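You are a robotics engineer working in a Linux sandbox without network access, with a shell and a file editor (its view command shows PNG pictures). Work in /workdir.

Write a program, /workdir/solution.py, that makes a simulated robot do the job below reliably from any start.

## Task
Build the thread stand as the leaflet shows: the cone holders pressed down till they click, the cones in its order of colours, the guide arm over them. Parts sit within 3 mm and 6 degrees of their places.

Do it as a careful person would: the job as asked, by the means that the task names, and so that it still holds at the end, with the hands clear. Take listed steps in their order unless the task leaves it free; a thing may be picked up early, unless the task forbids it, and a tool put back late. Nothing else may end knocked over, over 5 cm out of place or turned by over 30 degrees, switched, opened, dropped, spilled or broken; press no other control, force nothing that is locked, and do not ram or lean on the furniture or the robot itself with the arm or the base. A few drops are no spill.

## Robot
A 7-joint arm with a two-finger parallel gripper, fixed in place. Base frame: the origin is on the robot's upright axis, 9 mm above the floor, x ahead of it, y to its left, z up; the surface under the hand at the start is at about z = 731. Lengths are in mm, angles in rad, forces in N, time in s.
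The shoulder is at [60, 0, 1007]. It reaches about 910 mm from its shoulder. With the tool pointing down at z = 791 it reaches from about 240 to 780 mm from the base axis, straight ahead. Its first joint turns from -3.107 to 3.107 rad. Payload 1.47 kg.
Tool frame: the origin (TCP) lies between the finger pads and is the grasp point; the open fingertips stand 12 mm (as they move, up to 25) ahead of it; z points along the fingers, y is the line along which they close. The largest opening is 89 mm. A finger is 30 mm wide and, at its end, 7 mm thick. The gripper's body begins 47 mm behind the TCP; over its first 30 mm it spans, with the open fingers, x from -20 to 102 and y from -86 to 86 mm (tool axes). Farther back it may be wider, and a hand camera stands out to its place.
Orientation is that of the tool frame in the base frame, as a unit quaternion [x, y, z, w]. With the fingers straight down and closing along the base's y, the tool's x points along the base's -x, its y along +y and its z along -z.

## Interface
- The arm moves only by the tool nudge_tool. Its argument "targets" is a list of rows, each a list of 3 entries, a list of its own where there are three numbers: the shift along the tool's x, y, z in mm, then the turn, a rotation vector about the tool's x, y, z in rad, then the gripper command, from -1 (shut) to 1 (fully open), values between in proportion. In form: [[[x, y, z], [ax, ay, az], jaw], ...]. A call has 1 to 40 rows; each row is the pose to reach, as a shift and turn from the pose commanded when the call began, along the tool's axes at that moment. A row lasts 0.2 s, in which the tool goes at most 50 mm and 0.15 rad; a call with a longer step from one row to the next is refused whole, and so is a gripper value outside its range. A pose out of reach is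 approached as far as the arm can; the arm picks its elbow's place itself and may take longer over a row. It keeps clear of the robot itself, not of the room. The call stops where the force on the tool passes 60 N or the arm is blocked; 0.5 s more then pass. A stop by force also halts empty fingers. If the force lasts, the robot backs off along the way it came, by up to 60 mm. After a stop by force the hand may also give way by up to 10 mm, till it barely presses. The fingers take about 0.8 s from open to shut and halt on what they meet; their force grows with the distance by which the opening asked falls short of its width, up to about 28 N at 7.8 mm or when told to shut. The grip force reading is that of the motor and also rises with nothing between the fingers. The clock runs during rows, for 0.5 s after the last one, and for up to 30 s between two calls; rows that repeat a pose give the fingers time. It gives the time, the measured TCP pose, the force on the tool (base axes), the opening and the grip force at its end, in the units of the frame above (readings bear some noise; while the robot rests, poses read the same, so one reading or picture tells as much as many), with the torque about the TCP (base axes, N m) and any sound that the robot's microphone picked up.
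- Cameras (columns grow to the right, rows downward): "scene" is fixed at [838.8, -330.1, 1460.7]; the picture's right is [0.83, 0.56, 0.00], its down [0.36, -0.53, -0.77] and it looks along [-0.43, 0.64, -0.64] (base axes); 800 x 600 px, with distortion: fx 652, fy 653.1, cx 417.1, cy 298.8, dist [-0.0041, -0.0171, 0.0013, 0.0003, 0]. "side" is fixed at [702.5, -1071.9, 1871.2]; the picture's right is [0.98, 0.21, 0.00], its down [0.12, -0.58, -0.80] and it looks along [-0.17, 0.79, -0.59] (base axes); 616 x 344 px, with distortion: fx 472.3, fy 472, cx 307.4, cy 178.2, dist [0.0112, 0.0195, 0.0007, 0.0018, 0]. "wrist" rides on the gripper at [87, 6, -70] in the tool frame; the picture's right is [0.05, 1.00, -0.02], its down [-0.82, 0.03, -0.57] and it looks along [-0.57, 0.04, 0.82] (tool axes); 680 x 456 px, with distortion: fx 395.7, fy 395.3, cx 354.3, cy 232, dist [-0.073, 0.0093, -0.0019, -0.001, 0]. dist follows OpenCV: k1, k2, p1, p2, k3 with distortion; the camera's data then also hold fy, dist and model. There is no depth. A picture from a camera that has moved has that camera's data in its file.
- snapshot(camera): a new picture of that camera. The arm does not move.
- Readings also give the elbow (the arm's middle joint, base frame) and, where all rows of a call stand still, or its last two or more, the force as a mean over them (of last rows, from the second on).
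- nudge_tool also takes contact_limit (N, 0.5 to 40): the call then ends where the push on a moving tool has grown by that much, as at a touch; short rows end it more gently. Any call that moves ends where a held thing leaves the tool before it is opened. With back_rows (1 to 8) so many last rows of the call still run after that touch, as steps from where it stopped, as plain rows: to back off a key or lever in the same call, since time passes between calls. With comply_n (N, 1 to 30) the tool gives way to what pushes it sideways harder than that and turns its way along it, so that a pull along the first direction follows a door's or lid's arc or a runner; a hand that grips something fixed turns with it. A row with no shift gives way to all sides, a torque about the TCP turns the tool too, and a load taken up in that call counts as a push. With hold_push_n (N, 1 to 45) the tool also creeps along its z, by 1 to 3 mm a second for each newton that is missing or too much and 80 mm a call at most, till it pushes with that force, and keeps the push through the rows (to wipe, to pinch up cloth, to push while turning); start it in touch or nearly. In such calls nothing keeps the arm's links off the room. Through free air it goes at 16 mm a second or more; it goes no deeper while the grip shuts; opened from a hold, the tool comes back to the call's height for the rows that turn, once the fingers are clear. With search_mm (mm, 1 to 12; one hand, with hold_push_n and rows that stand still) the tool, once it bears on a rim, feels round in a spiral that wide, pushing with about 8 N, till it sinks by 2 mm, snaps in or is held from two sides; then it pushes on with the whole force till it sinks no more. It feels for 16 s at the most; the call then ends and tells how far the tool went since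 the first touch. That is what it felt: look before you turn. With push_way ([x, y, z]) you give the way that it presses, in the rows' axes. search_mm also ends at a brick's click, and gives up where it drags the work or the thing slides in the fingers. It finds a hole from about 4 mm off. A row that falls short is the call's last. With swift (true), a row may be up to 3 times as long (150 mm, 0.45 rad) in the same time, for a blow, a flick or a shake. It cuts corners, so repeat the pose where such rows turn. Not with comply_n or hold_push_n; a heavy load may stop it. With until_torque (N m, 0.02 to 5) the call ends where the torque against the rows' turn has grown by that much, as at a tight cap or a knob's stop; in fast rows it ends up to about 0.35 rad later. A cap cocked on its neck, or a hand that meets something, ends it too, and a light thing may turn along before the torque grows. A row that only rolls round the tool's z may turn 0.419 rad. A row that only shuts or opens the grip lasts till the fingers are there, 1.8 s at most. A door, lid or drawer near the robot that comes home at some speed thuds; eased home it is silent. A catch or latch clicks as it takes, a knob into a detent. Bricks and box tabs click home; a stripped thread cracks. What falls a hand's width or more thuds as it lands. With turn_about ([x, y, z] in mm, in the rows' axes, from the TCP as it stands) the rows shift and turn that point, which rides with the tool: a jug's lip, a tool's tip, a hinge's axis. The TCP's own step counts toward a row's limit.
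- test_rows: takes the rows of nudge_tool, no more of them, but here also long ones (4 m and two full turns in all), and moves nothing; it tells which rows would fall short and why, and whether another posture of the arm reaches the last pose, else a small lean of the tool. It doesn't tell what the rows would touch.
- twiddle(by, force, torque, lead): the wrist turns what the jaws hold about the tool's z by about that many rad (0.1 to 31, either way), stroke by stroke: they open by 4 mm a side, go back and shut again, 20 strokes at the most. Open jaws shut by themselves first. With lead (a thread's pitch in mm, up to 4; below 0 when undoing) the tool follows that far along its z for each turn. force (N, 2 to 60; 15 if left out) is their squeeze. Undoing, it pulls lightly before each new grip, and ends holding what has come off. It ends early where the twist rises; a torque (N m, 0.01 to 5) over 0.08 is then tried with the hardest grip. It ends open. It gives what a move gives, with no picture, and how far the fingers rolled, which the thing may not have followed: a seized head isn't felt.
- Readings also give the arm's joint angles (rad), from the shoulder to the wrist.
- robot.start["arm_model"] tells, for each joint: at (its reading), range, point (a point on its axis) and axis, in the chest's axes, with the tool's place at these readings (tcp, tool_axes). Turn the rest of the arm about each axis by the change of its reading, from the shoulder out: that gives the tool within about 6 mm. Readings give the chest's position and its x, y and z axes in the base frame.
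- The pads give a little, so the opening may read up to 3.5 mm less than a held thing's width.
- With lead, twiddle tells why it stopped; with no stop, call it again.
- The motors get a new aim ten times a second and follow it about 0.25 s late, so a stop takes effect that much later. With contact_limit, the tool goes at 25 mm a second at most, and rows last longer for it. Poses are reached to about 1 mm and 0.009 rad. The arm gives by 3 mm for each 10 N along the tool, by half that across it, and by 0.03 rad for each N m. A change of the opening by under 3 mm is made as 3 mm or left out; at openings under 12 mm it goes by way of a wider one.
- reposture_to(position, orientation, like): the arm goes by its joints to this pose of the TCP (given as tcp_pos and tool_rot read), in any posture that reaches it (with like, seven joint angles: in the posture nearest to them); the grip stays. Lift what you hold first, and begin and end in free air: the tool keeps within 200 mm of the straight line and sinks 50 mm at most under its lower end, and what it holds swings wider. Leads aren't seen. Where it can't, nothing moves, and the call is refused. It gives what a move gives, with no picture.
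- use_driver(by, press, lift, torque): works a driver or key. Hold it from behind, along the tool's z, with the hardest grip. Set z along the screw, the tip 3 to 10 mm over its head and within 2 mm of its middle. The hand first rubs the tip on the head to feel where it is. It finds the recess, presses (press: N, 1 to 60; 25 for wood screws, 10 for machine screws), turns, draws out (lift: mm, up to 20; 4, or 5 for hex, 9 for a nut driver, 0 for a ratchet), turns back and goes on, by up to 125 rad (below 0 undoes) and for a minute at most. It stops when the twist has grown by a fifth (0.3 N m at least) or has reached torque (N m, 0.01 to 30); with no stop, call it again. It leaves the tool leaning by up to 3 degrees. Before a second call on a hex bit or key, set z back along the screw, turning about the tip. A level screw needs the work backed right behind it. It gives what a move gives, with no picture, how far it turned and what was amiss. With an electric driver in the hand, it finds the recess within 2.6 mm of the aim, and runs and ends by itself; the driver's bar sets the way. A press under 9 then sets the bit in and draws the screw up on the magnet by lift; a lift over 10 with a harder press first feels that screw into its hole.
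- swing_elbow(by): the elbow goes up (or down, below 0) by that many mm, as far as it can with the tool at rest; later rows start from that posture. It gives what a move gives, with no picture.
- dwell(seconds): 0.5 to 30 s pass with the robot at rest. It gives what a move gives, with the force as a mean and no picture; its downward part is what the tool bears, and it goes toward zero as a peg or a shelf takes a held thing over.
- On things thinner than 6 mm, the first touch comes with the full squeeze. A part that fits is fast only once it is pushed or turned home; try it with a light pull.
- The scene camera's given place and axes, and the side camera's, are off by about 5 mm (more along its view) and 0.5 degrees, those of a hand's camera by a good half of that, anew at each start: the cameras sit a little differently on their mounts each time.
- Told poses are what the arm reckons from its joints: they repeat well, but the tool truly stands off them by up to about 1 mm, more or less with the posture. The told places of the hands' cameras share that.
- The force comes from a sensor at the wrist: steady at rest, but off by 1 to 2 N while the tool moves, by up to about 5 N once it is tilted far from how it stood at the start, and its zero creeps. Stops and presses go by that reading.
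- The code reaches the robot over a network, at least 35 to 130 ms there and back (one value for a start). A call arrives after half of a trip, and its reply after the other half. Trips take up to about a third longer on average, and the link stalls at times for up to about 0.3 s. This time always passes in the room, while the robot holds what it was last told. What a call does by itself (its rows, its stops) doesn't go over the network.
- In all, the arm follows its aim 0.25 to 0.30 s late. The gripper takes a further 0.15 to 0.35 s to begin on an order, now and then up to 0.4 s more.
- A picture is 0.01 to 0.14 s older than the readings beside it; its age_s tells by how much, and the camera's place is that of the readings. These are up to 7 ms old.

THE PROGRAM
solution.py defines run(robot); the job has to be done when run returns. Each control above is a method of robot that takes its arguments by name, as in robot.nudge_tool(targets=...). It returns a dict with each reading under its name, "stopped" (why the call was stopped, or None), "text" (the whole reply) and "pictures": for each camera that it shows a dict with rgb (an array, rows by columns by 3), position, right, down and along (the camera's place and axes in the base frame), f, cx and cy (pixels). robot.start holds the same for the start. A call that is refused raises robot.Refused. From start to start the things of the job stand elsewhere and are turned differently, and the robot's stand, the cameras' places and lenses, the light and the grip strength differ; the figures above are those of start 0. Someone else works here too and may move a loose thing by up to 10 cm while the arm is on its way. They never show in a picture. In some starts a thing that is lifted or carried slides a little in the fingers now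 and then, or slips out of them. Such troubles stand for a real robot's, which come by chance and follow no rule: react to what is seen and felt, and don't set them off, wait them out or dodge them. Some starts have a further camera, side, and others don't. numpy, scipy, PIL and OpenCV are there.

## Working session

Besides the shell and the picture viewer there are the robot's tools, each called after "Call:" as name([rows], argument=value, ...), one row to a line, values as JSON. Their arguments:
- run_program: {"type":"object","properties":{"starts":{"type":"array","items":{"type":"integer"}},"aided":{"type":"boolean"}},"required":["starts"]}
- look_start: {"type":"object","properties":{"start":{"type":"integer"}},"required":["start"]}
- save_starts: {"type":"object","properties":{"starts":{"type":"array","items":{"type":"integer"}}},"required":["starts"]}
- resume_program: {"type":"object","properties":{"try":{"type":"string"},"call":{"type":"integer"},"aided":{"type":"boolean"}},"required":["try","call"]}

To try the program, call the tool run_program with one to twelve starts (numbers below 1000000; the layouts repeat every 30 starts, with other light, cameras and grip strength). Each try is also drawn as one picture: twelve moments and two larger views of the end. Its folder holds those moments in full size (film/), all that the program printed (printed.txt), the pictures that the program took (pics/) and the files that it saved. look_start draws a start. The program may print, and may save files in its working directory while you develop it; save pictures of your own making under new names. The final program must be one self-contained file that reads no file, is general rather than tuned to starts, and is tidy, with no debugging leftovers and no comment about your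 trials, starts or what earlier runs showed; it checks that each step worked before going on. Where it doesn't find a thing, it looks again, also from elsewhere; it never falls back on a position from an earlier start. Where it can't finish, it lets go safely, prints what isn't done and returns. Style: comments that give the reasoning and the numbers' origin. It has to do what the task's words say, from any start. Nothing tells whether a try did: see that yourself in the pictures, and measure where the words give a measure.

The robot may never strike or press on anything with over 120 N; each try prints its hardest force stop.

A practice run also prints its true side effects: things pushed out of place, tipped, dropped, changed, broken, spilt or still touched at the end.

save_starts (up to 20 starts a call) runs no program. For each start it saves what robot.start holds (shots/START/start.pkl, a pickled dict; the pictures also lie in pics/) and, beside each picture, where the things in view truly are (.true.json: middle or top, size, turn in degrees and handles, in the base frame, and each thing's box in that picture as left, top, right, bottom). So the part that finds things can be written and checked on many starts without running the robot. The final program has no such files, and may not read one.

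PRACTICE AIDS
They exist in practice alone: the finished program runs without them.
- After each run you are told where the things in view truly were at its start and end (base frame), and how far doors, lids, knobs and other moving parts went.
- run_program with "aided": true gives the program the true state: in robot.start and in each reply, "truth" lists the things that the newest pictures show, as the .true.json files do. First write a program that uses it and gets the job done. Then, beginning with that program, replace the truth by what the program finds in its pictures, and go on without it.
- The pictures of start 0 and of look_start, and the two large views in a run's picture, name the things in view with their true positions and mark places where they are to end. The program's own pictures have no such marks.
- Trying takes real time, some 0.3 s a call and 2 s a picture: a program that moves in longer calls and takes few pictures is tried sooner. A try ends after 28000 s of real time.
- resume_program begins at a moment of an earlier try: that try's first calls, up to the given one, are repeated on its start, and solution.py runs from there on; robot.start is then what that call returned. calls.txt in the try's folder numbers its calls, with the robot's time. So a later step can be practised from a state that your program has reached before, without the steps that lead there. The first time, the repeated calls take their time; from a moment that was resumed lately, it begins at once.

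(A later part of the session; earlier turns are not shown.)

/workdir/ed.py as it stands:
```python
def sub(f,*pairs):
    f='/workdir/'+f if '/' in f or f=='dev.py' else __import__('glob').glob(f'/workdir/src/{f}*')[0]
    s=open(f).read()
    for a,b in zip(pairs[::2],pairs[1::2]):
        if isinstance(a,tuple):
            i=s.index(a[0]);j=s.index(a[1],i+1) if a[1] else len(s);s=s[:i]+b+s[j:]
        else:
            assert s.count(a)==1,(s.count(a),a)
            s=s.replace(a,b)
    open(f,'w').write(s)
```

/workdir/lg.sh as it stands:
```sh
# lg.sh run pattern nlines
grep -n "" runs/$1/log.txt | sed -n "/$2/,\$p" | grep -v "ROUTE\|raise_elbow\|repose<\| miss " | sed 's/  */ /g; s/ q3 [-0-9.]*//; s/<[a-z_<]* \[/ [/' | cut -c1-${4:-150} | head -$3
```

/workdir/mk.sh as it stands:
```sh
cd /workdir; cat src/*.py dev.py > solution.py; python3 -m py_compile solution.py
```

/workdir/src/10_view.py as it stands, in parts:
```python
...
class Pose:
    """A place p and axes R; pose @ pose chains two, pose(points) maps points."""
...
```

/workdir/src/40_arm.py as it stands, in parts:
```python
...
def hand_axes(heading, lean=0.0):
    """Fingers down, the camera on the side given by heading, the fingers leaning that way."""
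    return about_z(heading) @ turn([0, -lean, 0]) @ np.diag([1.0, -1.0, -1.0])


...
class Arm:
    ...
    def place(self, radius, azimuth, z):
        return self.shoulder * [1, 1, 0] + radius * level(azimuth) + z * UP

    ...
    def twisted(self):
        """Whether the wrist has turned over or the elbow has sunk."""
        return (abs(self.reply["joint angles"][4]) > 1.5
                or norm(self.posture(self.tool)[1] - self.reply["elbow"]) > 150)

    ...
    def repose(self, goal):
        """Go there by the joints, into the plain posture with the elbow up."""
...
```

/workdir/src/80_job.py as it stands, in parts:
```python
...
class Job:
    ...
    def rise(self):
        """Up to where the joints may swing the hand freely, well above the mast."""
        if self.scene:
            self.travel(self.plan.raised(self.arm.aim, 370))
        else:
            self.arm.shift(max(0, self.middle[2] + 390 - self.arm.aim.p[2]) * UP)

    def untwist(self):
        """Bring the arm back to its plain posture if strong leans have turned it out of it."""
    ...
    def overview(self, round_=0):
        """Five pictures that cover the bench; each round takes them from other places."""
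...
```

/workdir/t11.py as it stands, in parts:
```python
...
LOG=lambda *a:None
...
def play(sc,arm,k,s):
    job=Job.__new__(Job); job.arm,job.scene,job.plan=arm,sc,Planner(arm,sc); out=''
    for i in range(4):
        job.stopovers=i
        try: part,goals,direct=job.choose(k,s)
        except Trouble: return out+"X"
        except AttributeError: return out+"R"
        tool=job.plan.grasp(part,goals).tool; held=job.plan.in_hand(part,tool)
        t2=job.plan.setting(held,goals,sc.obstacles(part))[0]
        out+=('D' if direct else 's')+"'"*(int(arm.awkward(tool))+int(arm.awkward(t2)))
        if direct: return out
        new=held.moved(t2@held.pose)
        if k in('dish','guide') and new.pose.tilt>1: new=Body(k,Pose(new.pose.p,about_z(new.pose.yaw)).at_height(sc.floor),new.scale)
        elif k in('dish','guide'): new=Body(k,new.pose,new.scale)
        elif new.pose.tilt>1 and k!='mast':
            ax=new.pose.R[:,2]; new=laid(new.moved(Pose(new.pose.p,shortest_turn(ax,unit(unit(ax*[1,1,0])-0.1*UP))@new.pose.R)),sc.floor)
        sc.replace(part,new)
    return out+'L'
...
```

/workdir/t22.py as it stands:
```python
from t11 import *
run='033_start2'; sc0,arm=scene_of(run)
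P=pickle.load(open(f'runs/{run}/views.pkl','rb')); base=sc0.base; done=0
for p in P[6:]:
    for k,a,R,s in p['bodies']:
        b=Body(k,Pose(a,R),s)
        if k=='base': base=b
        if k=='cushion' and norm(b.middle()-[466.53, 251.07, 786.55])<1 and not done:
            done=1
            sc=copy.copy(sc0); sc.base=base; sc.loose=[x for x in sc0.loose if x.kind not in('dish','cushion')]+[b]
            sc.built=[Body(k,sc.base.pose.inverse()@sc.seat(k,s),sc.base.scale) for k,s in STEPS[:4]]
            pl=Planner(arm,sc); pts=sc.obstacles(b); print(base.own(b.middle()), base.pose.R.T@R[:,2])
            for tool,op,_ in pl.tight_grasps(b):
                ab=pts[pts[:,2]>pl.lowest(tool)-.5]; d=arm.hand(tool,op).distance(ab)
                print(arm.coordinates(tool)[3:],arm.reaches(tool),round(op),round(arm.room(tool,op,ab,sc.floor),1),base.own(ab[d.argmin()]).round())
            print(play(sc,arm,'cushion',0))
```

Call:
run_program(starts=[0], aided=true)

```text
start 0: the program ran to its end; ended at 116 s after 38 calls; force stops 0; side effects: none; picture: runs/036_start0/film.png
truly, at the start (base frame, mm): spool dish middle [473.0, 527.0, 736.0], turned -144.0 degrees; spool cushion middle [199.0, 503.0, 736.0], turned 98.0 degrees; gold topstitch cone middle [612.0, 0.0, 782.0], turned -6.0 degrees; spool dish middle [56.0, 492.0, 736.0], turned 73.0 degrees; spool cushion middle [255.0, 342.0, 736.0], turned 5.0 degrees; rust topstitch cone middle [643.0, 99.0, 782.0], turned 33.0 degrees; spool dish middle [157.0, 696.0, 736.0], turned 38.0 degrees; spool cushion middle [108.0, 604.0, 736.0], turned -18.0 degrees; navy topstitch cone middle [506.0, 121.0, 782.0], turned -57.0 degrees; square mast middle [636.0, 260.0, 857.0], turned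 145.0 degrees; thread guide arm middle [343.0, 610.0, 746.0], turned -9.0 degrees; cone holder middle [748.0, 114.0, 751.0], turned 134.0 degrees; cone holder middle [304.0, 267.0, 751.0], turned 125.0 degrees; cone holder middle [586.0, 167.0, 751.0], turned -73.0 degrees; thread stand base middle [457.0, 381.0, 775.0], turned -24.0 degrees
truly, at the end (base frame, mm): spool dish middle [473.0, 527.0, 736.0], turned -144.0 degrees; spool cushion middle [199.0, 503.0, 736.0], turned 98.0 degrees; gold topstitch cone middle [612.0, 0.0, 782.0], turned -6.0 degrees; spool dish middle [56.0, 492.0, 736.0], turned 73.0 degrees; spool cushion middle [255.0, 342.0, 736.0], turned 5.0 degrees; rust topstitch cone middle [643.0, 99.0, 782.0], turned 33.0 degrees; spool dish middle [157.0, 696.0, 736.0], turned 38.0 degrees; spool cushion middle [108.0, 604.0, 736.0], turned -18.0 degrees; navy topstitch cone middle [506.0, 121.0, 782.0], turned -57.0 degrees; square mast middle [636.0, 260.0, 857.0], turned 145.0 degrees; thread guide arm middle [343.0, 610.0, 746.0], turned -9.0 degrees; cone holder middle [748.0, 114.0, 751.0], turned 134.0 degrees; cone holder middle [304.0, 267.0, 751.0], turned 125.0 degrees; cone holder middle [586.0, 167.0, 751.0], turned -73.0 degrees; mast rest middle [636.0, 260.0, 748.0], turned -44.0 degrees
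go [ 514.   -0. 1030.] [-2.4 -0.6  1.9  1.4 -2.5 -1.4  2.6] False
swung [-2.6 -0.5  2.3  1.4 -2.8 -1.4  2.7]
re [ 510.    0. 1155.] [-0.1 -0.1  0.1  1.6  0.   1.6 -0. ]
go [ 513.   -0. 1029.] [-2.4 -0.6  1.9  1.4 -2.5 -1.4  2.6] False
swung [-2.6 -0.5  2.3  1.4 -2.8 -1.4  2.7]
refused it found no way there; nothing moved
re [ 600.    0. 1250.] [-0.1 -0.1  0.   1.6  0.   1.1 -0. ]
go [ 513.   -0. 1029.] [-2.4 -0.6  1.9  1.4 -2.5 -1.4  2.5] False
swung [-2.9 -0.4  2.9  1.4 -3.  -1.3  3. ]
re [ 660.    0. 1230.] [ 0.8 -0.2 -0.8  2.1 -0.9  0.1  0.7]
go [ 514.   -0. 1029.] [-2.4 -0.6  1.9  1.4 -2.5 -1.4  2.6] False
swung [-2.6 -0.5  2.3  1.4 -2.8 -1.4  2.7]
go [ 580.   -0. 1150.] [-2.3 -0.4  1.8  1.3 -2.5 -1.2  2.6] False
re [ 510.    0. 1155.] [ 0.1 -0.1 -0.1  1.6 -0.   1.6  0. ]
go [ 513.   -1. 1030.] [-2.4 -0.6  2.   1.4 -2.6 -1.4  2.6] False
swung [-2.6 -0.4  2.4  1.4 -2.8 -1.3  2.8]
go [ 580.    1. 1150.] [-1.2 -0.2  1.   1.7 -2.7 -0.7  2.7] False
re [ 510.    0. 1155.] [-0.2 -0.1  0.2  1.6  0.   1.6 -0. ]
go [ 514.   -0. 1030.] [-2.4 -0.6  1.9  1.4 -2.5 -1.4  2.6] False
swung [-2.6 -0.4  2.4  1.4 -2.8 -1.3  2.8]
go [ 579.   -0. 1150.] [-1.  -0.4  0.6  2.3 -1.4 -0.5  1.3] False
re [ 510.    0. 1155.] [-0.1 -0.1  0.1  1.6  0.   1.6 -0. ]
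go [ 513.    0. 1030.] [-2.4 -0.6  1.9  1.4 -2.5 -1.4  2.6] False
swung [-2.6 -0.5  2.3  1.4 -2.8 -1.4  2.8]
```

```bash
cd /workdir && python3 - <<'E'
from ed import sub
sub('80',('    def untwist(self):','    def overview('),'''    def untwist(self):
        """Bring the arm back to its plain posture if strong leans have turned it out of it.
        Where the joints find no way there, they try again with the wrist straighter."""
        arm = self.arm
        for radius, lean in ((450, 0), (520, 0.6), (470, 0.3), (520, 0.9), (450, 0)):
            if not arm.twisted():
                return
            with contextlib.suppress(Short):
                self.rise()
            azimuth, z = arm.azimuth(arm.tool.p), max(arm.tool.p[2], self.scene.floor + 420)
            with contextlib.suppress(Short):
                arm.repose(Pose(arm.place(radius, azimuth, z), hand_axes(azimuth, lean)))

''')
sub('40','''        except self.robot.Refused:
''','''        except self.robot.Refused:
            LOG("REFUSED")
''')
E
sed -i "s/if k in('dish','guide') and new.pose.tilt>1:/if k in('dish','guide') and new.pose.tilt>1 or k=='cushion' and abs(new.pose.R[2,2])>0.25:/" t11.py; python3 t22.py | tail -1; sh mk.sh
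```

```text
sD
```

Call:
run_program(starts=[131,132,133,134,135,136,137,138,139,140])

```text
start 131: the program ran to its end; ended at 602 s after 270 calls; force stops 0; side effects: none; picture: runs/037_start131/film.png
truly, at the start (base frame, mm): spool dish middle [401.0, 33.0, 738.0], turned -69.0 degrees; spool cushion middle [429.0, 234.0, 738.0], turned 88.0 degrees; gold topstitch cone middle [460.0, -463.0, 788.0], turned -147.0 degrees; spool dish middle [410.0, 317.0, 738.0], turned 27.0 degrees; spool cushion middle [412.0, 138.0, 738.0], turned 52.0 degrees; rust topstitch cone middle [739.0, -203.0, 788.0], turned -133.0 degrees; spool dish middle [523.0, 220.0, 738.0], turned -138.0 degrees; spool cushion middle [610.0, 452.0, 738.0], turned -129.0 degrees; navy topstitch cone middle [433.0, -262.0, 788.0], turned 65.0 degrees; square mast middle [544.0, -303.0, 870.0], turned -105.0 degrees; thread guide arm middle [687.0, 157.0, 749.0], turned 101.0 degrees; cone holder middle [405.0, -91.0, 754.0], turned -82.0 degrees; cone holder middle [677.0, -347.0, 754.0], turned -41.0 degrees; cone holder middle [435.0, -378.0, 754.0], turned 160.0 degrees
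truly, at the end (base frame, mm): spool dish middle [569.0, 40.0, 753.0], turned 173.0 degrees; spool cushion middle [498.0, -132.0, 756.0], turned -50.0 degrees; gold topstitch cone middle [569.0, 40.0, 817.0], turned 149.0 degrees; spool dish middle [498.0, -132.0, 753.0], turned -143.0 degrees; spool cushion middle [569.0, 39.0, 756.0], turned -95.0 degrees; rust topstitch cone middle [533.0, -46.0, 817.0], turned 131.0 degrees; spool dish middle [534.0, -46.0, 753.0], turned 84.0 degrees; spool cushion middle [534.0, -46.0, 756.0], turned 70.0 degrees; navy topstitch cone middle [499.0, -132.0, 817.0], turned 3.0 degrees; square mast middle [591.0, -69.0, 876.0], turned 158.0 degrees; thread guide arm middle [560.0, -56.0, 993.0], turned -112.0 degrees; cone holder middle [569.0, 40.0, 783.0], turned -135.0 degrees; cone holder middle [498.0, -132.0, 784.0], turned -48.0 degrees; cone holder middle [533.0, -46.0, 783.0], turned 79.0 degrees; thread stand base middle [555.0, -55.0, 781.0], turned -112.0 degrees; mast rest middle [545.0, -281.0, 751.0], turned -98.0 degrees
The thread stand is built.

start 132: the program ran to its end; ended at 588 s after 275 calls; force stops 0; side effects: none; picture: runs/037_start132/film.png
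truly, at the start (base frame, mm): spool dish middle [410.0, 208.0, 744.0], turned -144.0 degrees; spool cushion middle [195.0, 507.0, 743.0], turned 96.0 degrees; gold topstitch cone middle [299.0, 342.0, 790.0], turned -134.0 degrees; spool dish middle [33.0, 706.0, 744.0], turned -87.0 degrees; spool cushion middle [169.0, 703.0, 743.0], turned 49.0 degrees; rust topstitch cone middle [831.0, 213.0, 790.0], turned -84.0 degrees; spool dish middle [137.0, 383.0, 744.0], turned -27.0 degrees; spool cushion middle [60.0, 605.0, 743.0], turned -109.0 degrees; navy topstitch cone middle [691.0, 295.0, 790.0], turned 144.0 degrees; square mast middle [660.0, 171.0, 865.0], turned 95.0 degrees; thread guide arm middle [289.0, 591.0, 753.0], turned -72.0 degrees; cone holder middle [738.0, -18.0, 759.0], turned -38.0 degrees; cone holder middle [651.0, 18.0, 759.0], turned -24.0 degrees; cone holder middle [575.0, 25.0, 759.0], turned -140.0 degrees
truly, at the end (base frame, mm): spool dish middle [524.0, 276.0, 757.0], turned 168.0 degrees; spool cushion middle [465.0, 338.0, 760.0], turned -39.0 degrees; gold topstitch cone middle [407.0, 399.0, 816.0], turned 124.0 degrees; spool dish middle [465.0, 338.0, 757.0], turned 134.0 degrees; spool cushion middle [525.0, 275.0, 760.0], turned -91.0 degrees; rust topstitch cone middle [466.0, 338.0, 816.0], turned -41.0 degrees; spool dish middle [407.0, 399.0, 757.0], turned -151.0 degrees; spool cushion middle [407.0, 399.0, 760.0], turned 119.0 degrees; navy topstitch cone middle [525.0, 276.0, 816.0], turned 73.0 degrees; square mast middle [506.0, 376.0, 871.0], turned 44.0 degrees; thread guide arm middle [484.0, 355.0, 978.0], turned -46.0 degrees; cone holder middle [407.0, 399.0, 785.0], turned -80.0 degrees; cone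 holder middle [465.0, 337.0, 785.0], turned -72.0 degrees; cone holder middle [524.0, 275.0, 785.0], turned 170.0 degrees; thread stand base middle [481.0, 352.0, 783.0], turned -46.0 degrees; thread stand leaflet middle [576.0, 669.0, 871.0], turned -46.0 degrees
The thread stand is built.

start 133: the program ran to its end; ended at 594 s after 278 calls; force stops 0; side effects: none; picture: runs/037_start133/film.png
truly, at the start (base frame, mm): spool dish middle [314.0, 407.0, 739.0], turned 159.0 degrees; spool cushion middle [469.0, 421.0, 739.0], turned 177.0 degrees; gold topstitch cone middle [341.0, -128.0, 784.0], turned 133.0 degrees; spool dish middle [451.0, 178.0, 739.0], turned 73.0 degrees; spool cushion middle [327.0, 94.0, 739.0], turned -29.0 degrees; rust topstitch cone middle [412.0, -315.0, 784.0], turned 132.0 degrees; spool dish middle [676.0, 35.0, 739.0], turned -144.0 degrees; spool cushion middle [548.0, 233.0, 739.0], turned -150.0 degrees; navy topstitch cone middle [378.0, -58.0, 784.0], turned -90.0 degrees; square mast middle [526.0, -246.0, 857.0], turned 79.0 degrees; thread guide arm middle [688.0, 231.0, 748.0], turned -117.0 degrees; cone holder middle [667.0, -294.0, 753.0], turned 82.0 degrees; cone holder middle [628.0, -94.0, 753.0], turned 94.0 degrees; cone holder middle [320.0, -473.0, 753.0], turned 113.0 degrees; mast rest middle [526.0, -246.0, 751.0], turned -101.0 degrees; thread stand base middle [510.0, -19.0, 778.0], turned -92.0 degrees
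truly, at the end (base frame, mm): spool dish middle [492.0, 65.0, 752.0], turned 9.0 degrees; spool cushion middle [490.0, -18.0, 755.0], turned 39.0 degrees; gold topstitch cone middle [492.0, 65.0, 810.0], turned 110.0 degrees; spool dish middle [490.0, -18.0, 752.0], turned -58.0 degrees; spool cushion middle [487.0, -102.0, 755.0], turned -127.0 degrees; rust topstitch cone middle [491.0, -19.0, 810.0], turned 82.0 degrees; spool dish middle [487.0, -102.0, 752.0], turned 166.0 degrees; spool cushion middle [491.0, 66.0, 755.0], turned 88.0 degrees; navy topstitch cone middle [488.0, -102.0, 810.0], turned -167.0 degrees; square mast middle [545.0, -19.0, 863.0], turned -2.0 degrees; thread guide arm middle [515.0, -19.0, 968.0], turned -92.0 degrees; cone holder middle [487.0, -101.0, 779.0], turned 17.0 degrees; cone holder middle [490.0, -18.0, 779.0], turned 12.0 degrees; cone holder middle [492.0, 66.0, 779.0], turned 82.0 degrees; thread stand base middle [510.0, -19.0, 778.0], turned -92.0 degrees
dish: the picture doesn't show the dish as it was thought to lie
The thread stand is built.

start 134: the program ran to its end; ended at 592 s after 272 calls; force stops 0; side effects: none; picture: runs/037_start134/film.png
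truly, at the start (base frame, mm): spool dish middle [5.0, 585.0, 753.0], turned -32.0 degrees; spool cushion middle [-26.0, 644.0, 752.0], turned -102.0 degrees; gold topstitch cone middle [583.0, 146.0, 798.0], turned 46.0 degrees; spool dish middle [128.0, 622.0, 753.0], turned 12.0 degrees; spool cushion middle [256.0, 552.0, 752.0], turned 58.0 degrees; rust topstitch cone middle [563.0, 461.0, 798.0], turned 36.0 degrees; spool dish middle [100.0, 472.0, 753.0], turned 12.0 degrees; spool cushion middle [274.0, 361.0, 752.0], turned 90.0 degrees; navy topstitch cone middle [486.0, 529.0, 798.0], turned 144.0 degrees; square mast middle [645.0, 368.0, 873.0], turned 79.0 degrees; thread guide arm middle [213.0, 728.0, 762.0], turned -23.0 degrees; cone holder middle [619.0, 257.0, 767.0], turned -128.0 degrees; cone holder middle [449.0, 243.0, 767.0], turned 56.0 degrees; cone holder middle [642.0, 11.0, 767.0], turned 44.0 degrees; thread stand base middle [398.0, 423.0, 792.0], turned -58.0 degrees; mast rest middle [662.0, 351.0, 765.0], turned -73.0 degrees
truly, at the end (base frame, mm): spool dish middle [335.0, 483.0, 766.0], turned 176.0 degrees; spool cushion middle [335.0, 483.0, 769.0], turned 110.0 degrees; gold topstitch cone middle [335.0, 482.0, 825.0], turned -25.0 degrees; spool dish middle [425.0, 341.0, 766.0], turned -130.0 degrees; spool cushion middle [381.0, 412.0, 769.0], turned -87.0 degrees; rust topstitch cone middle [380.0, 411.0, 825.0], turned -65.0 degrees; spool dish middle [380.0, 411.0, 766.0], turned -137.0 degrees; spool cushion middle [426.0, 340.0, 769.0], turned -56.0 degrees; navy topstitch cone middle [425.0, 341.0, 825.0], turned 34.0 degrees; square mast middle [427.0, 442.0, 878.0], turned -58.0 degrees; thread guide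 arm middle [402.0, 425.0, 985.0], turned -58.0 degrees; cone holder middle [425.0, 340.0, 794.0], turned 144.0 degrees; cone holder middle [380.0, 412.0, 794.0], turned -34.0 degrees; cone holder middle [335.0, 483.0, 794.0], turned -14.0 degrees; thread stand base middle [398.0, 423.0, 792.0], turned -58.0 degrees
The thread stand is built.

start 135: the program ran to its end; ended at 646 s after 342 calls; force stops 0; side effects: none; picture: runs/037_start135/film.png
truly, at the start (base frame, mm): spool dish middle [378.0, 202.0, 740.0], turned 173.0 degrees; spool cushion middle [408.0, 412.0, 739.0], turned -138.0 degrees; gold topstitch cone middle [433.0, -215.0, 789.0], turned -11.0 degrees; spool dish middle [497.0, 228.0, 740.0], turned 2.0 degrees; spool cushion middle [643.0, 174.0, 739.0], turned -101.0 degrees; rust topstitch cone middle [520.0, -220.0, 789.0], turned -22.0 degrees; spool dish middle [353.0, 86.0, 740.0], turned -117.0 degrees; spool cushion middle [308.0, 394.0, 739.0], turned 110.0 degrees; navy topstitch cone middle [664.0, -93.0, 789.0], turned -51.0 degrees; square mast middle [617.0, -205.0, 870.0], turned -67.0 degrees; thread guide arm middle [579.0, 338.0, 750.0], turned -74.0 degrees; cone holder middle [399.0, -351.0, 756.0], turned -54.0 degrees; cone holder middle [391.0, -13.0, 756.0], turned 176.0 degrees; cone holder middle [724.0, -308.0, 756.0], turned 110.0 degrees; thread stand base middle [523.0, 18.0, 782.0], turned -82.0 degrees; mast rest middle [617.0, -205.0, 753.0], turned -69.0 degrees
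truly, at the end (base frame, mm): spool dish middle [488.0, 106.0, 754.0], turned 59.0 degrees; spool cushion middle [488.0, 106.0, 757.0], turned 99.0 degrees; gold topstitch cone middle [487.0, 106.0, 818.0], turned -63.0 degrees; spool dish middle [500.0, 15.0, 754.0], turned -107.0 degrees; spool cushion middle [513.0, -77.0, 758.0], turned 128.0 degrees; rust topstitch cone middle [520.0, -220.0, 789.0], turned -22.0 degrees; spool dish middle [513.0, -76.0, 754.0], turned 148.0 degrees; spool cushion middle [501.0, 15.0, 758.0], turned -33.0 degrees; navy topstitch cone middle [664.0, -93.0, 789.0], turned -51.0 degrees; square mast middle [617.0, -205.0, 870.0], turned -67.0 degrees; thread guide arm middle [579.0, 338.0, 750.0], turned -74.0 degrees; cone holder middle [488.0, 106.0, 785.0], turned -93.0 degrees; cone holder middle [500.0, 15.0, 785.0], turned 119.0 degrees; cone holder middle [513.0, -76.0, 784.0], turned -9.0 degrees; mast rest middle [617.0, -205.0, 753.0], turned -69.0 degrees
cone holder: it slipped out of the fingers
rust cone: the picture shows that something near it has moved
rust cone: the picture shows that something near it has moved
rust cone: the picture shows that something near it has moved
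rust cone: the picture shows that something near it has moved
rust cone: the picture shows that something near it has moved
rust cone: the picture shows that something near it has moved
rust cone: the picture shows that something near it has moved
rust cone: the picture shows that something near it has moved
rust cone: the picture shows that something near it has moved
rust cone: the picture shows that something near it has moved
rust cone: the picture shows that something near it has moved
rust cone: the picture shows that something near it has moved
Stopped: the picture shows that something near it has moved. Not mounted: rust cone, navy cone, mast, guide arm.

start 136: the program ran to its end; ended at 609 s after 280 calls; force stops 0; side effects: none; picture: runs/037_start136/film.png
truly, at the start (base frame, mm): spool dish middle [447.0, 554.0, 739.0], turned 52.0 degrees; spool cushion middle [206.0, 561.0, 738.0], turned 123.0 degrees; gold topstitch cone middle [561.0, 496.0, 785.0], turned 104.0 degrees; spool dish middle [18.0, 664.0, 739.0], turned 101.0 degrees; spool cushion middle [305.0, 335.0, 738.0], turned -58.0 degrees; rust topstitch cone middle [771.0, 110.0, 785.0], turned -90.0 degrees; spool dish middle [152.0, 479.0, 739.0], turned -118.0 degrees; spool cushion middle [208.0, 380.0, 738.0], turned -92.0 degrees; navy topstitch cone middle [690.0, 304.0, 785.0], turned -68.0 degrees; square mast middle [568.0, 279.0, 859.0], turned -127.0 degrees; thread guide arm middle [156.0, 717.0, 748.0], turned -11.0 degrees; cone holder middle [674.0, 235.0, 753.0], turned 37.0 degrees; cone holder middle [525.0, 130.0, 753.0], turned -147.0 degrees; cone holder middle [405.0, 163.0, 753.0], turned -96.0 degrees; thread stand base middle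 [388.0, 440.0, 778.0], turned -50.0 degrees
truly, at the end (base frame, mm): spool dish middle [426.0, 363.0, 752.0], turned -105.0 degrees; spool cushion middle [373.0, 427.0, 755.0], turned -1.0 degrees; gold topstitch cone middle [318.0, 493.0, 811.0], turned 9.0 degrees; spool dish middle [372.0, 428.0, 752.0], turned -28.0 degrees; spool cushion middle [427.0, 363.0, 755.0], turned 161.0 degrees; rust topstitch cone middle [373.0, 428.0, 811.0], turned -149.0 degrees; spool dish middle [317.0, 493.0, 752.0], turned 113.0 degrees; spool cushion middle [317.0, 493.0, 755.0], turned 154.0 degrees; navy topstitch cone middle [426.0, 362.0, 811.0], turned -144.0 degrees; square mast middle [415.0, 463.0, 865.0], turned 130.0 degrees; thread guide arm middle [391.0, 444.0, 971.0], turned -50.0 degrees; cone holder middle [426.0, 362.0, 780.0], turned 56.0 degrees; cone holder middle [318.0, 493.0, 780.0], turned 148.0 degrees; cone holder middle [372.0, 427.0, 780.0], turned -171.0 degrees; thread stand base middle [388.0, 441.0, 778.0], turned -50.0 degrees
dish: the picture doesn't show the dish as it was thought to lie
The thread stand is built.

start 137: the program ran to its end; ended at 595 s after 280 calls; force stops 0; side effects: none; picture: runs/037_start137/film.png
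truly, at the start (base frame, mm): spool dish middle [101.0, 485.0, 753.0], turned -143.0 degrees; spool cushion middle [111.0, 617.0, 753.0], turned 140.0 degrees; gold topstitch cone middle [380.0, 204.0, 801.0], turned 41.0 degrees; spool dish middle [284.0, 292.0, 753.0], turned -10.0 degrees; spool cushion middle [207.0, 554.0, 753.0], turned -132.0 degrees; rust topstitch cone middle [660.0, 143.0, 801.0], turned 171.0 degrees; spool dish middle [386.0, 604.0, 753.0], turned 4.0 degrees; spool cushion middle [126.0, 367.0, 753.0], turned 72.0 degrees; navy topstitch cone middle [625.0, 37.0, 801.0], turned -86.0 degrees; square mast middle [588.0, 320.0, 878.0], turned 51.0 degrees; thread guide arm middle [221.0, 710.0, 763.0], turned 125.0 degrees; cone holder middle [348.0, 275.0, 768.0], turned -55.0 degrees; cone holder middle [471.0, 140.0, 768.0], turned 68.0 degrees; cone holder middle [572.0, 128.0, 768.0], turned 40.0 degrees; thread stand base middle [402.0, 426.0, 794.0], turned -24.0 degrees
truly, at the end (base frame, mm): spool dish middle [312.0, 442.0, 767.0], turned 100.0 degrees; spool cushion middle [393.0, 406.0, 770.0], turned 4.0 degrees; gold topstitch cone middle [313.0, 442.0, 828.0], turned -15.0 degrees; spool dish middle [473.0, 370.0, 767.0], turned -26.0 degrees; spool cushion middle [473.0, 369.0, 770.0], turned 154.0 degrees; rust topstitch cone middle [394.0, 405.0, 828.0], turned 139.0 degrees; spool dish middle [394.0, 405.0, 767.0], turned -82.0 degrees; spool cushion middle [313.0, 442.0, 770.0], turned -32.0 degrees; navy topstitch cone middle [473.0, 369.0, 828.0], turned -83.0 degrees; square mast middle [417.0, 459.0, 884.0], turned -24.0 degrees; thread guide arm middle [404.0, 430.0, 996.0], turned -24.0 degrees; cone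 holder middle [393.0, 406.0, 797.0], turned -97.0 degrees; cone holder middle [312.0, 442.0, 796.0], turned 25.0 degrees; cone holder middle [474.0, 370.0, 797.0], turned -14.0 degrees; thread stand base middle [402.0, 426.0, 794.0], turned -24.0 degrees; thread stand leaflet middle [525.0, 748.0, 880.0], turned -33.0 degrees
cone holder: the picture shows that something near it has moved
The thread stand is built.

start 138: the program ran to its end; ended at 604 s after 279 calls; force stops 0; side effects: none; picture: runs/037_start138/film.png
truly, at the start (base frame, mm): spool dish middle [421.0, 548.0, 741.0], turned -155.0 degrees; spool cushion middle [287.0, 364.0, 741.0], turned -147.0 degrees; gold topstitch cone middle [799.0, 82.0, 786.0], turned 106.0 degrees; spool dish middle [81.0, 709.0, 741.0], turned -42.0 degrees; spool cushion middle [143.0, 377.0, 741.0], turned -127.0 degrees; rust topstitch cone middle [490.0, 102.0, 786.0], turned -83.0 degrees; spool dish middle [241.0, 508.0, 741.0], turned -16.0 degrees; spool cushion middle [367.0, 232.0, 741.0], turned 138.0 degrees; navy topstitch cone middle [688.0, 197.0, 786.0], turned 90.0 degrees; square mast middle [676.0, 323.0, 860.0], turned 158.0 degrees; thread guide arm middle [247.0, 658.0, 751.0], turned 146.0 degrees; cone holder middle [815.0, 335.0, 756.0], turned -54.0 degrees; cone holder middle [705.0, 12.0, 756.0], turned 153.0 degrees; cone holder middle [457.0, 166.0, 756.0], turned -46.0 degrees; thread stand base middle [424.0, 391.0, 780.0], turned -40.0 degrees
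truly, at the end (base frame, mm): spool dish middle [410.0, 376.0, 754.0], turned 106.0 degrees; spool cushion middle [475.0, 321.0, 757.0], turned 92.0 degrees; gold topstitch cone middle [348.0, 431.0, 812.0], turned 59.0 degrees; spool dish middle [348.0, 430.0, 754.0], turned -177.0 degrees; spool cushion middle [348.0, 430.0, 758.0], turned 149.0 degrees; rust topstitch cone middle [411.0, 377.0, 812.0], turned -137.0 degrees; spool dish middle [475.0, 321.0, 754.0], turned -130.0 degrees; spool cushion middle [411.0, 376.0, 758.0], turned 30.0 degrees; navy topstitch cone middle [475.0, 321.0, 812.0], turned 34.0 degrees; square mast middle [447.0, 418.0, 865.0], turned 50.0 degrees; thread guide arm middle [427.0, 395.0, 970.0], turned -40.0 degrees; cone holder middle [474.0, 321.0, 782.0], turned -153.0 degrees; cone holder middle [347.0, 430.0, 782.0], turned 116.0 degrees; cone holder middle [411.0, 375.0, 782.0], turned -162.0 degrees; thread stand base middle [424.0, 391.0, 780.0], turned -40.0 degrees; thread stand leaflet middle [559.0, 696.0, 869.0], turned -50.0 degrees
The thread stand is built.

start 139: the program ran to its end; ended at 900 s after 435 calls; force stops 0; side effects: none; picture: runs/037_start139/film.png
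truly, at the start (base frame, mm): spool dish middle [744.0, 176.0, 743.0], turned 154.0 degrees; spool cushion middle [528.0, 449.0, 743.0], turned -158.0 degrees; gold topstitch cone middle [555.0, -350.0, 793.0], turned 67.0 degrees; spool dish middle [554.0, 293.0, 743.0], turned 5.0 degrees; spool cushion middle [442.0, 238.0, 743.0], turned 120.0 degrees; rust topstitch cone middle [782.0, -155.0, 793.0], turned 117.0 degrees; spool dish middle [453.0, 516.0, 743.0], turned -168.0 degrees; spool cushion middle [439.0, 121.0, 743.0], turned 28.0 degrees; navy topstitch cone middle [718.0, -9.0, 793.0], turned -152.0 degrees; square mast middle [654.0, -174.0, 875.0], turned -153.0 degrees; thread guide arm middle [709.0, 479.0, 753.0], turned -161.0 degrees; cone holder middle [746.0, -406.0, 759.0], turned -61.0 degrees; cone holder middle [433.0, -88.0, 759.0], turned -43.0 degrees; cone holder middle [776.0, -268.0, 759.0], turned -81.0 degrees; thread stand base middle [602.0, 69.0, 786.0], turned -93.0 degrees
truly, at the end (base frame, mm): spool dish middle [574.0, -22.0, 758.0], turned 96.0 degrees; spool cushion middle [585.0, 163.0, 761.0], turned 71.0 degrees; gold topstitch cone middle [555.0, -350.0, 793.0], turned 67.0 degrees; spool dish middle [585.0, 163.0, 758.0], turned -120.0 degrees; spool cushion middle [574.0, -22.0, 761.0], turned 2.0 degrees; rust topstitch cone middle [782.0, -155.0, 793.0], turned 117.0 degrees; spool dish middle [579.0, 70.0, 758.0], turned 46.0 degrees; spool cushion middle [579.0, 70.0, 761.0], turned -93.0 degrees; navy topstitch cone middle [718.0, -9.0, 793.0], turned -152.0 degrees; square mast middle [654.0, -174.0, 875.0], turned -153.0 degrees; thread guide arm middle [709.0, 479.0, 753.0], turned -161.0 degrees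; cone holder middle [172.0, -24.0, 68.0], turned 116.0 degrees; cone holder middle [584.0, 163.0, 788.0], turned -116.0 degrees; cone holder middle [579.0, 70.0, 788.0], turned 153.0 degrees
cone holder: it slipped out of the fingers
cone holder: it slipped out of the fingers
cone holder: it lies where the hand can't take it
cone holder: no picture shows it
cone holder: no picture shows it
cone holder: no picture shows it
cone holder: it lies where the hand can't take it
cone holder: no picture shows it
cone holder: no picture shows it
cone holder: it lies where the hand can't take it
cone holder: no picture shows it
cone holder: no picture shows it
cone holder: no picture shows it
cone holder: no picture shows it
Stopped: no picture shows it. Not mounted: cone holder, gold cone, rust cone, navy cone, mast, guide arm.

start 140: the program ran to its end; ended at 575 s after 272 calls; force stops 0; side effects: none; picture: runs/037_start140/film.png
truly, at the start (base frame, mm): spool dish middle [315.0, 315.0, 755.0], turned 149.0 degrees; spool cushion middle [70.0, 669.0, 754.0], turned 19.0 degrees; gold topstitch cone middle [413.0, 283.0, 801.0], turned 15.0 degrees; spool dish middle [299.0, 586.0, 755.0], turned 46.0 degrees; spool cushion middle [462.0, 525.0, 754.0], turned 179.0 degrees; rust topstitch cone middle [891.0, 180.0, 801.0], turned -98.0 degrees; spool dish middle [242.0, 437.0, 755.0], turned -95.0 degrees; spool cushion middle [218.0, 523.0, 754.0], turned -133.0 degrees; navy topstitch cone middle [539.0, 81.0, 801.0], turned 30.0 degrees; square mast middle [632.0, 243.0, 875.0], turned 125.0 degrees; thread guide arm middle [182.0, 706.0, 764.0], turned 133.0 degrees; cone holder middle [778.0, 227.0, 770.0], turned 3.0 degrees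; cone holder middle [596.0, 24.0, 770.0], turned -65.0 degrees; cone holder middle [510.0, 190.0, 770.0], turned 140.0 degrees; mast rest middle [632.0, 243.0, 767.0], turned -55.0 degrees
truly, at the end (base frame, mm): spool dish middle [535.0, 322.0, 768.0], turned 116.0 degrees; spool cushion middle [535.0, 322.0, 771.0], turned -56.0 degrees; gold topstitch cone middle [382.0, 395.0, 827.0], turned -50.0 degrees; spool dish middle [459.0, 359.0, 768.0], turned -18.0 degrees; spool cushion middle [460.0, 358.0, 771.0], turned 117.0 degrees; rust topstitch cone middle [459.0, 359.0, 827.0], turned -136.0 degrees; spool dish middle [382.0, 395.0, 768.0], turned 171.0 degrees; spool cushion middle [383.0, 395.0, 771.0], turned 120.0 degrees; navy topstitch cone middle [535.0, 322.0, 827.0], turned 10.0 degrees; square mast middle [483.0, 409.0, 881.0], turned 64.0 degrees; thread guide arm middle [470.0, 381.0, 988.0], turned -26.0 degrees; cone holder middle [536.0, 321.0, 796.0], turned -87.0 degrees; cone holder middle [383.0, 395.0, 796.0], turned -93.0 degrees; cone holder middle [459.0, 358.0, 796.0], turned 61.0 degrees; thread stand base middle [468.0, 377.0, 794.0], turned -26.0 degrees; thread stand leaflet middle [636.0, 664.0, 882.0], turned -45.0 degrees
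The thread stand is built.
```

```bash
cd /workdir; wc -l src/*.py; sh lg.sh 037_start135 "share|ANEW|anew|PRINT" 80 200
```

```text
    30 src/00_head.py
   146 src/10_view.py
   190 src/20_shape.py
   100 src/25_fit.py
   186 src/30_parts.py
   257 src/40_arm.py
   346 src/50_bench.py
   249 src/60_scene.py
   264 src/70_plan.py
   542 src/80_job.py
  2310 total
```

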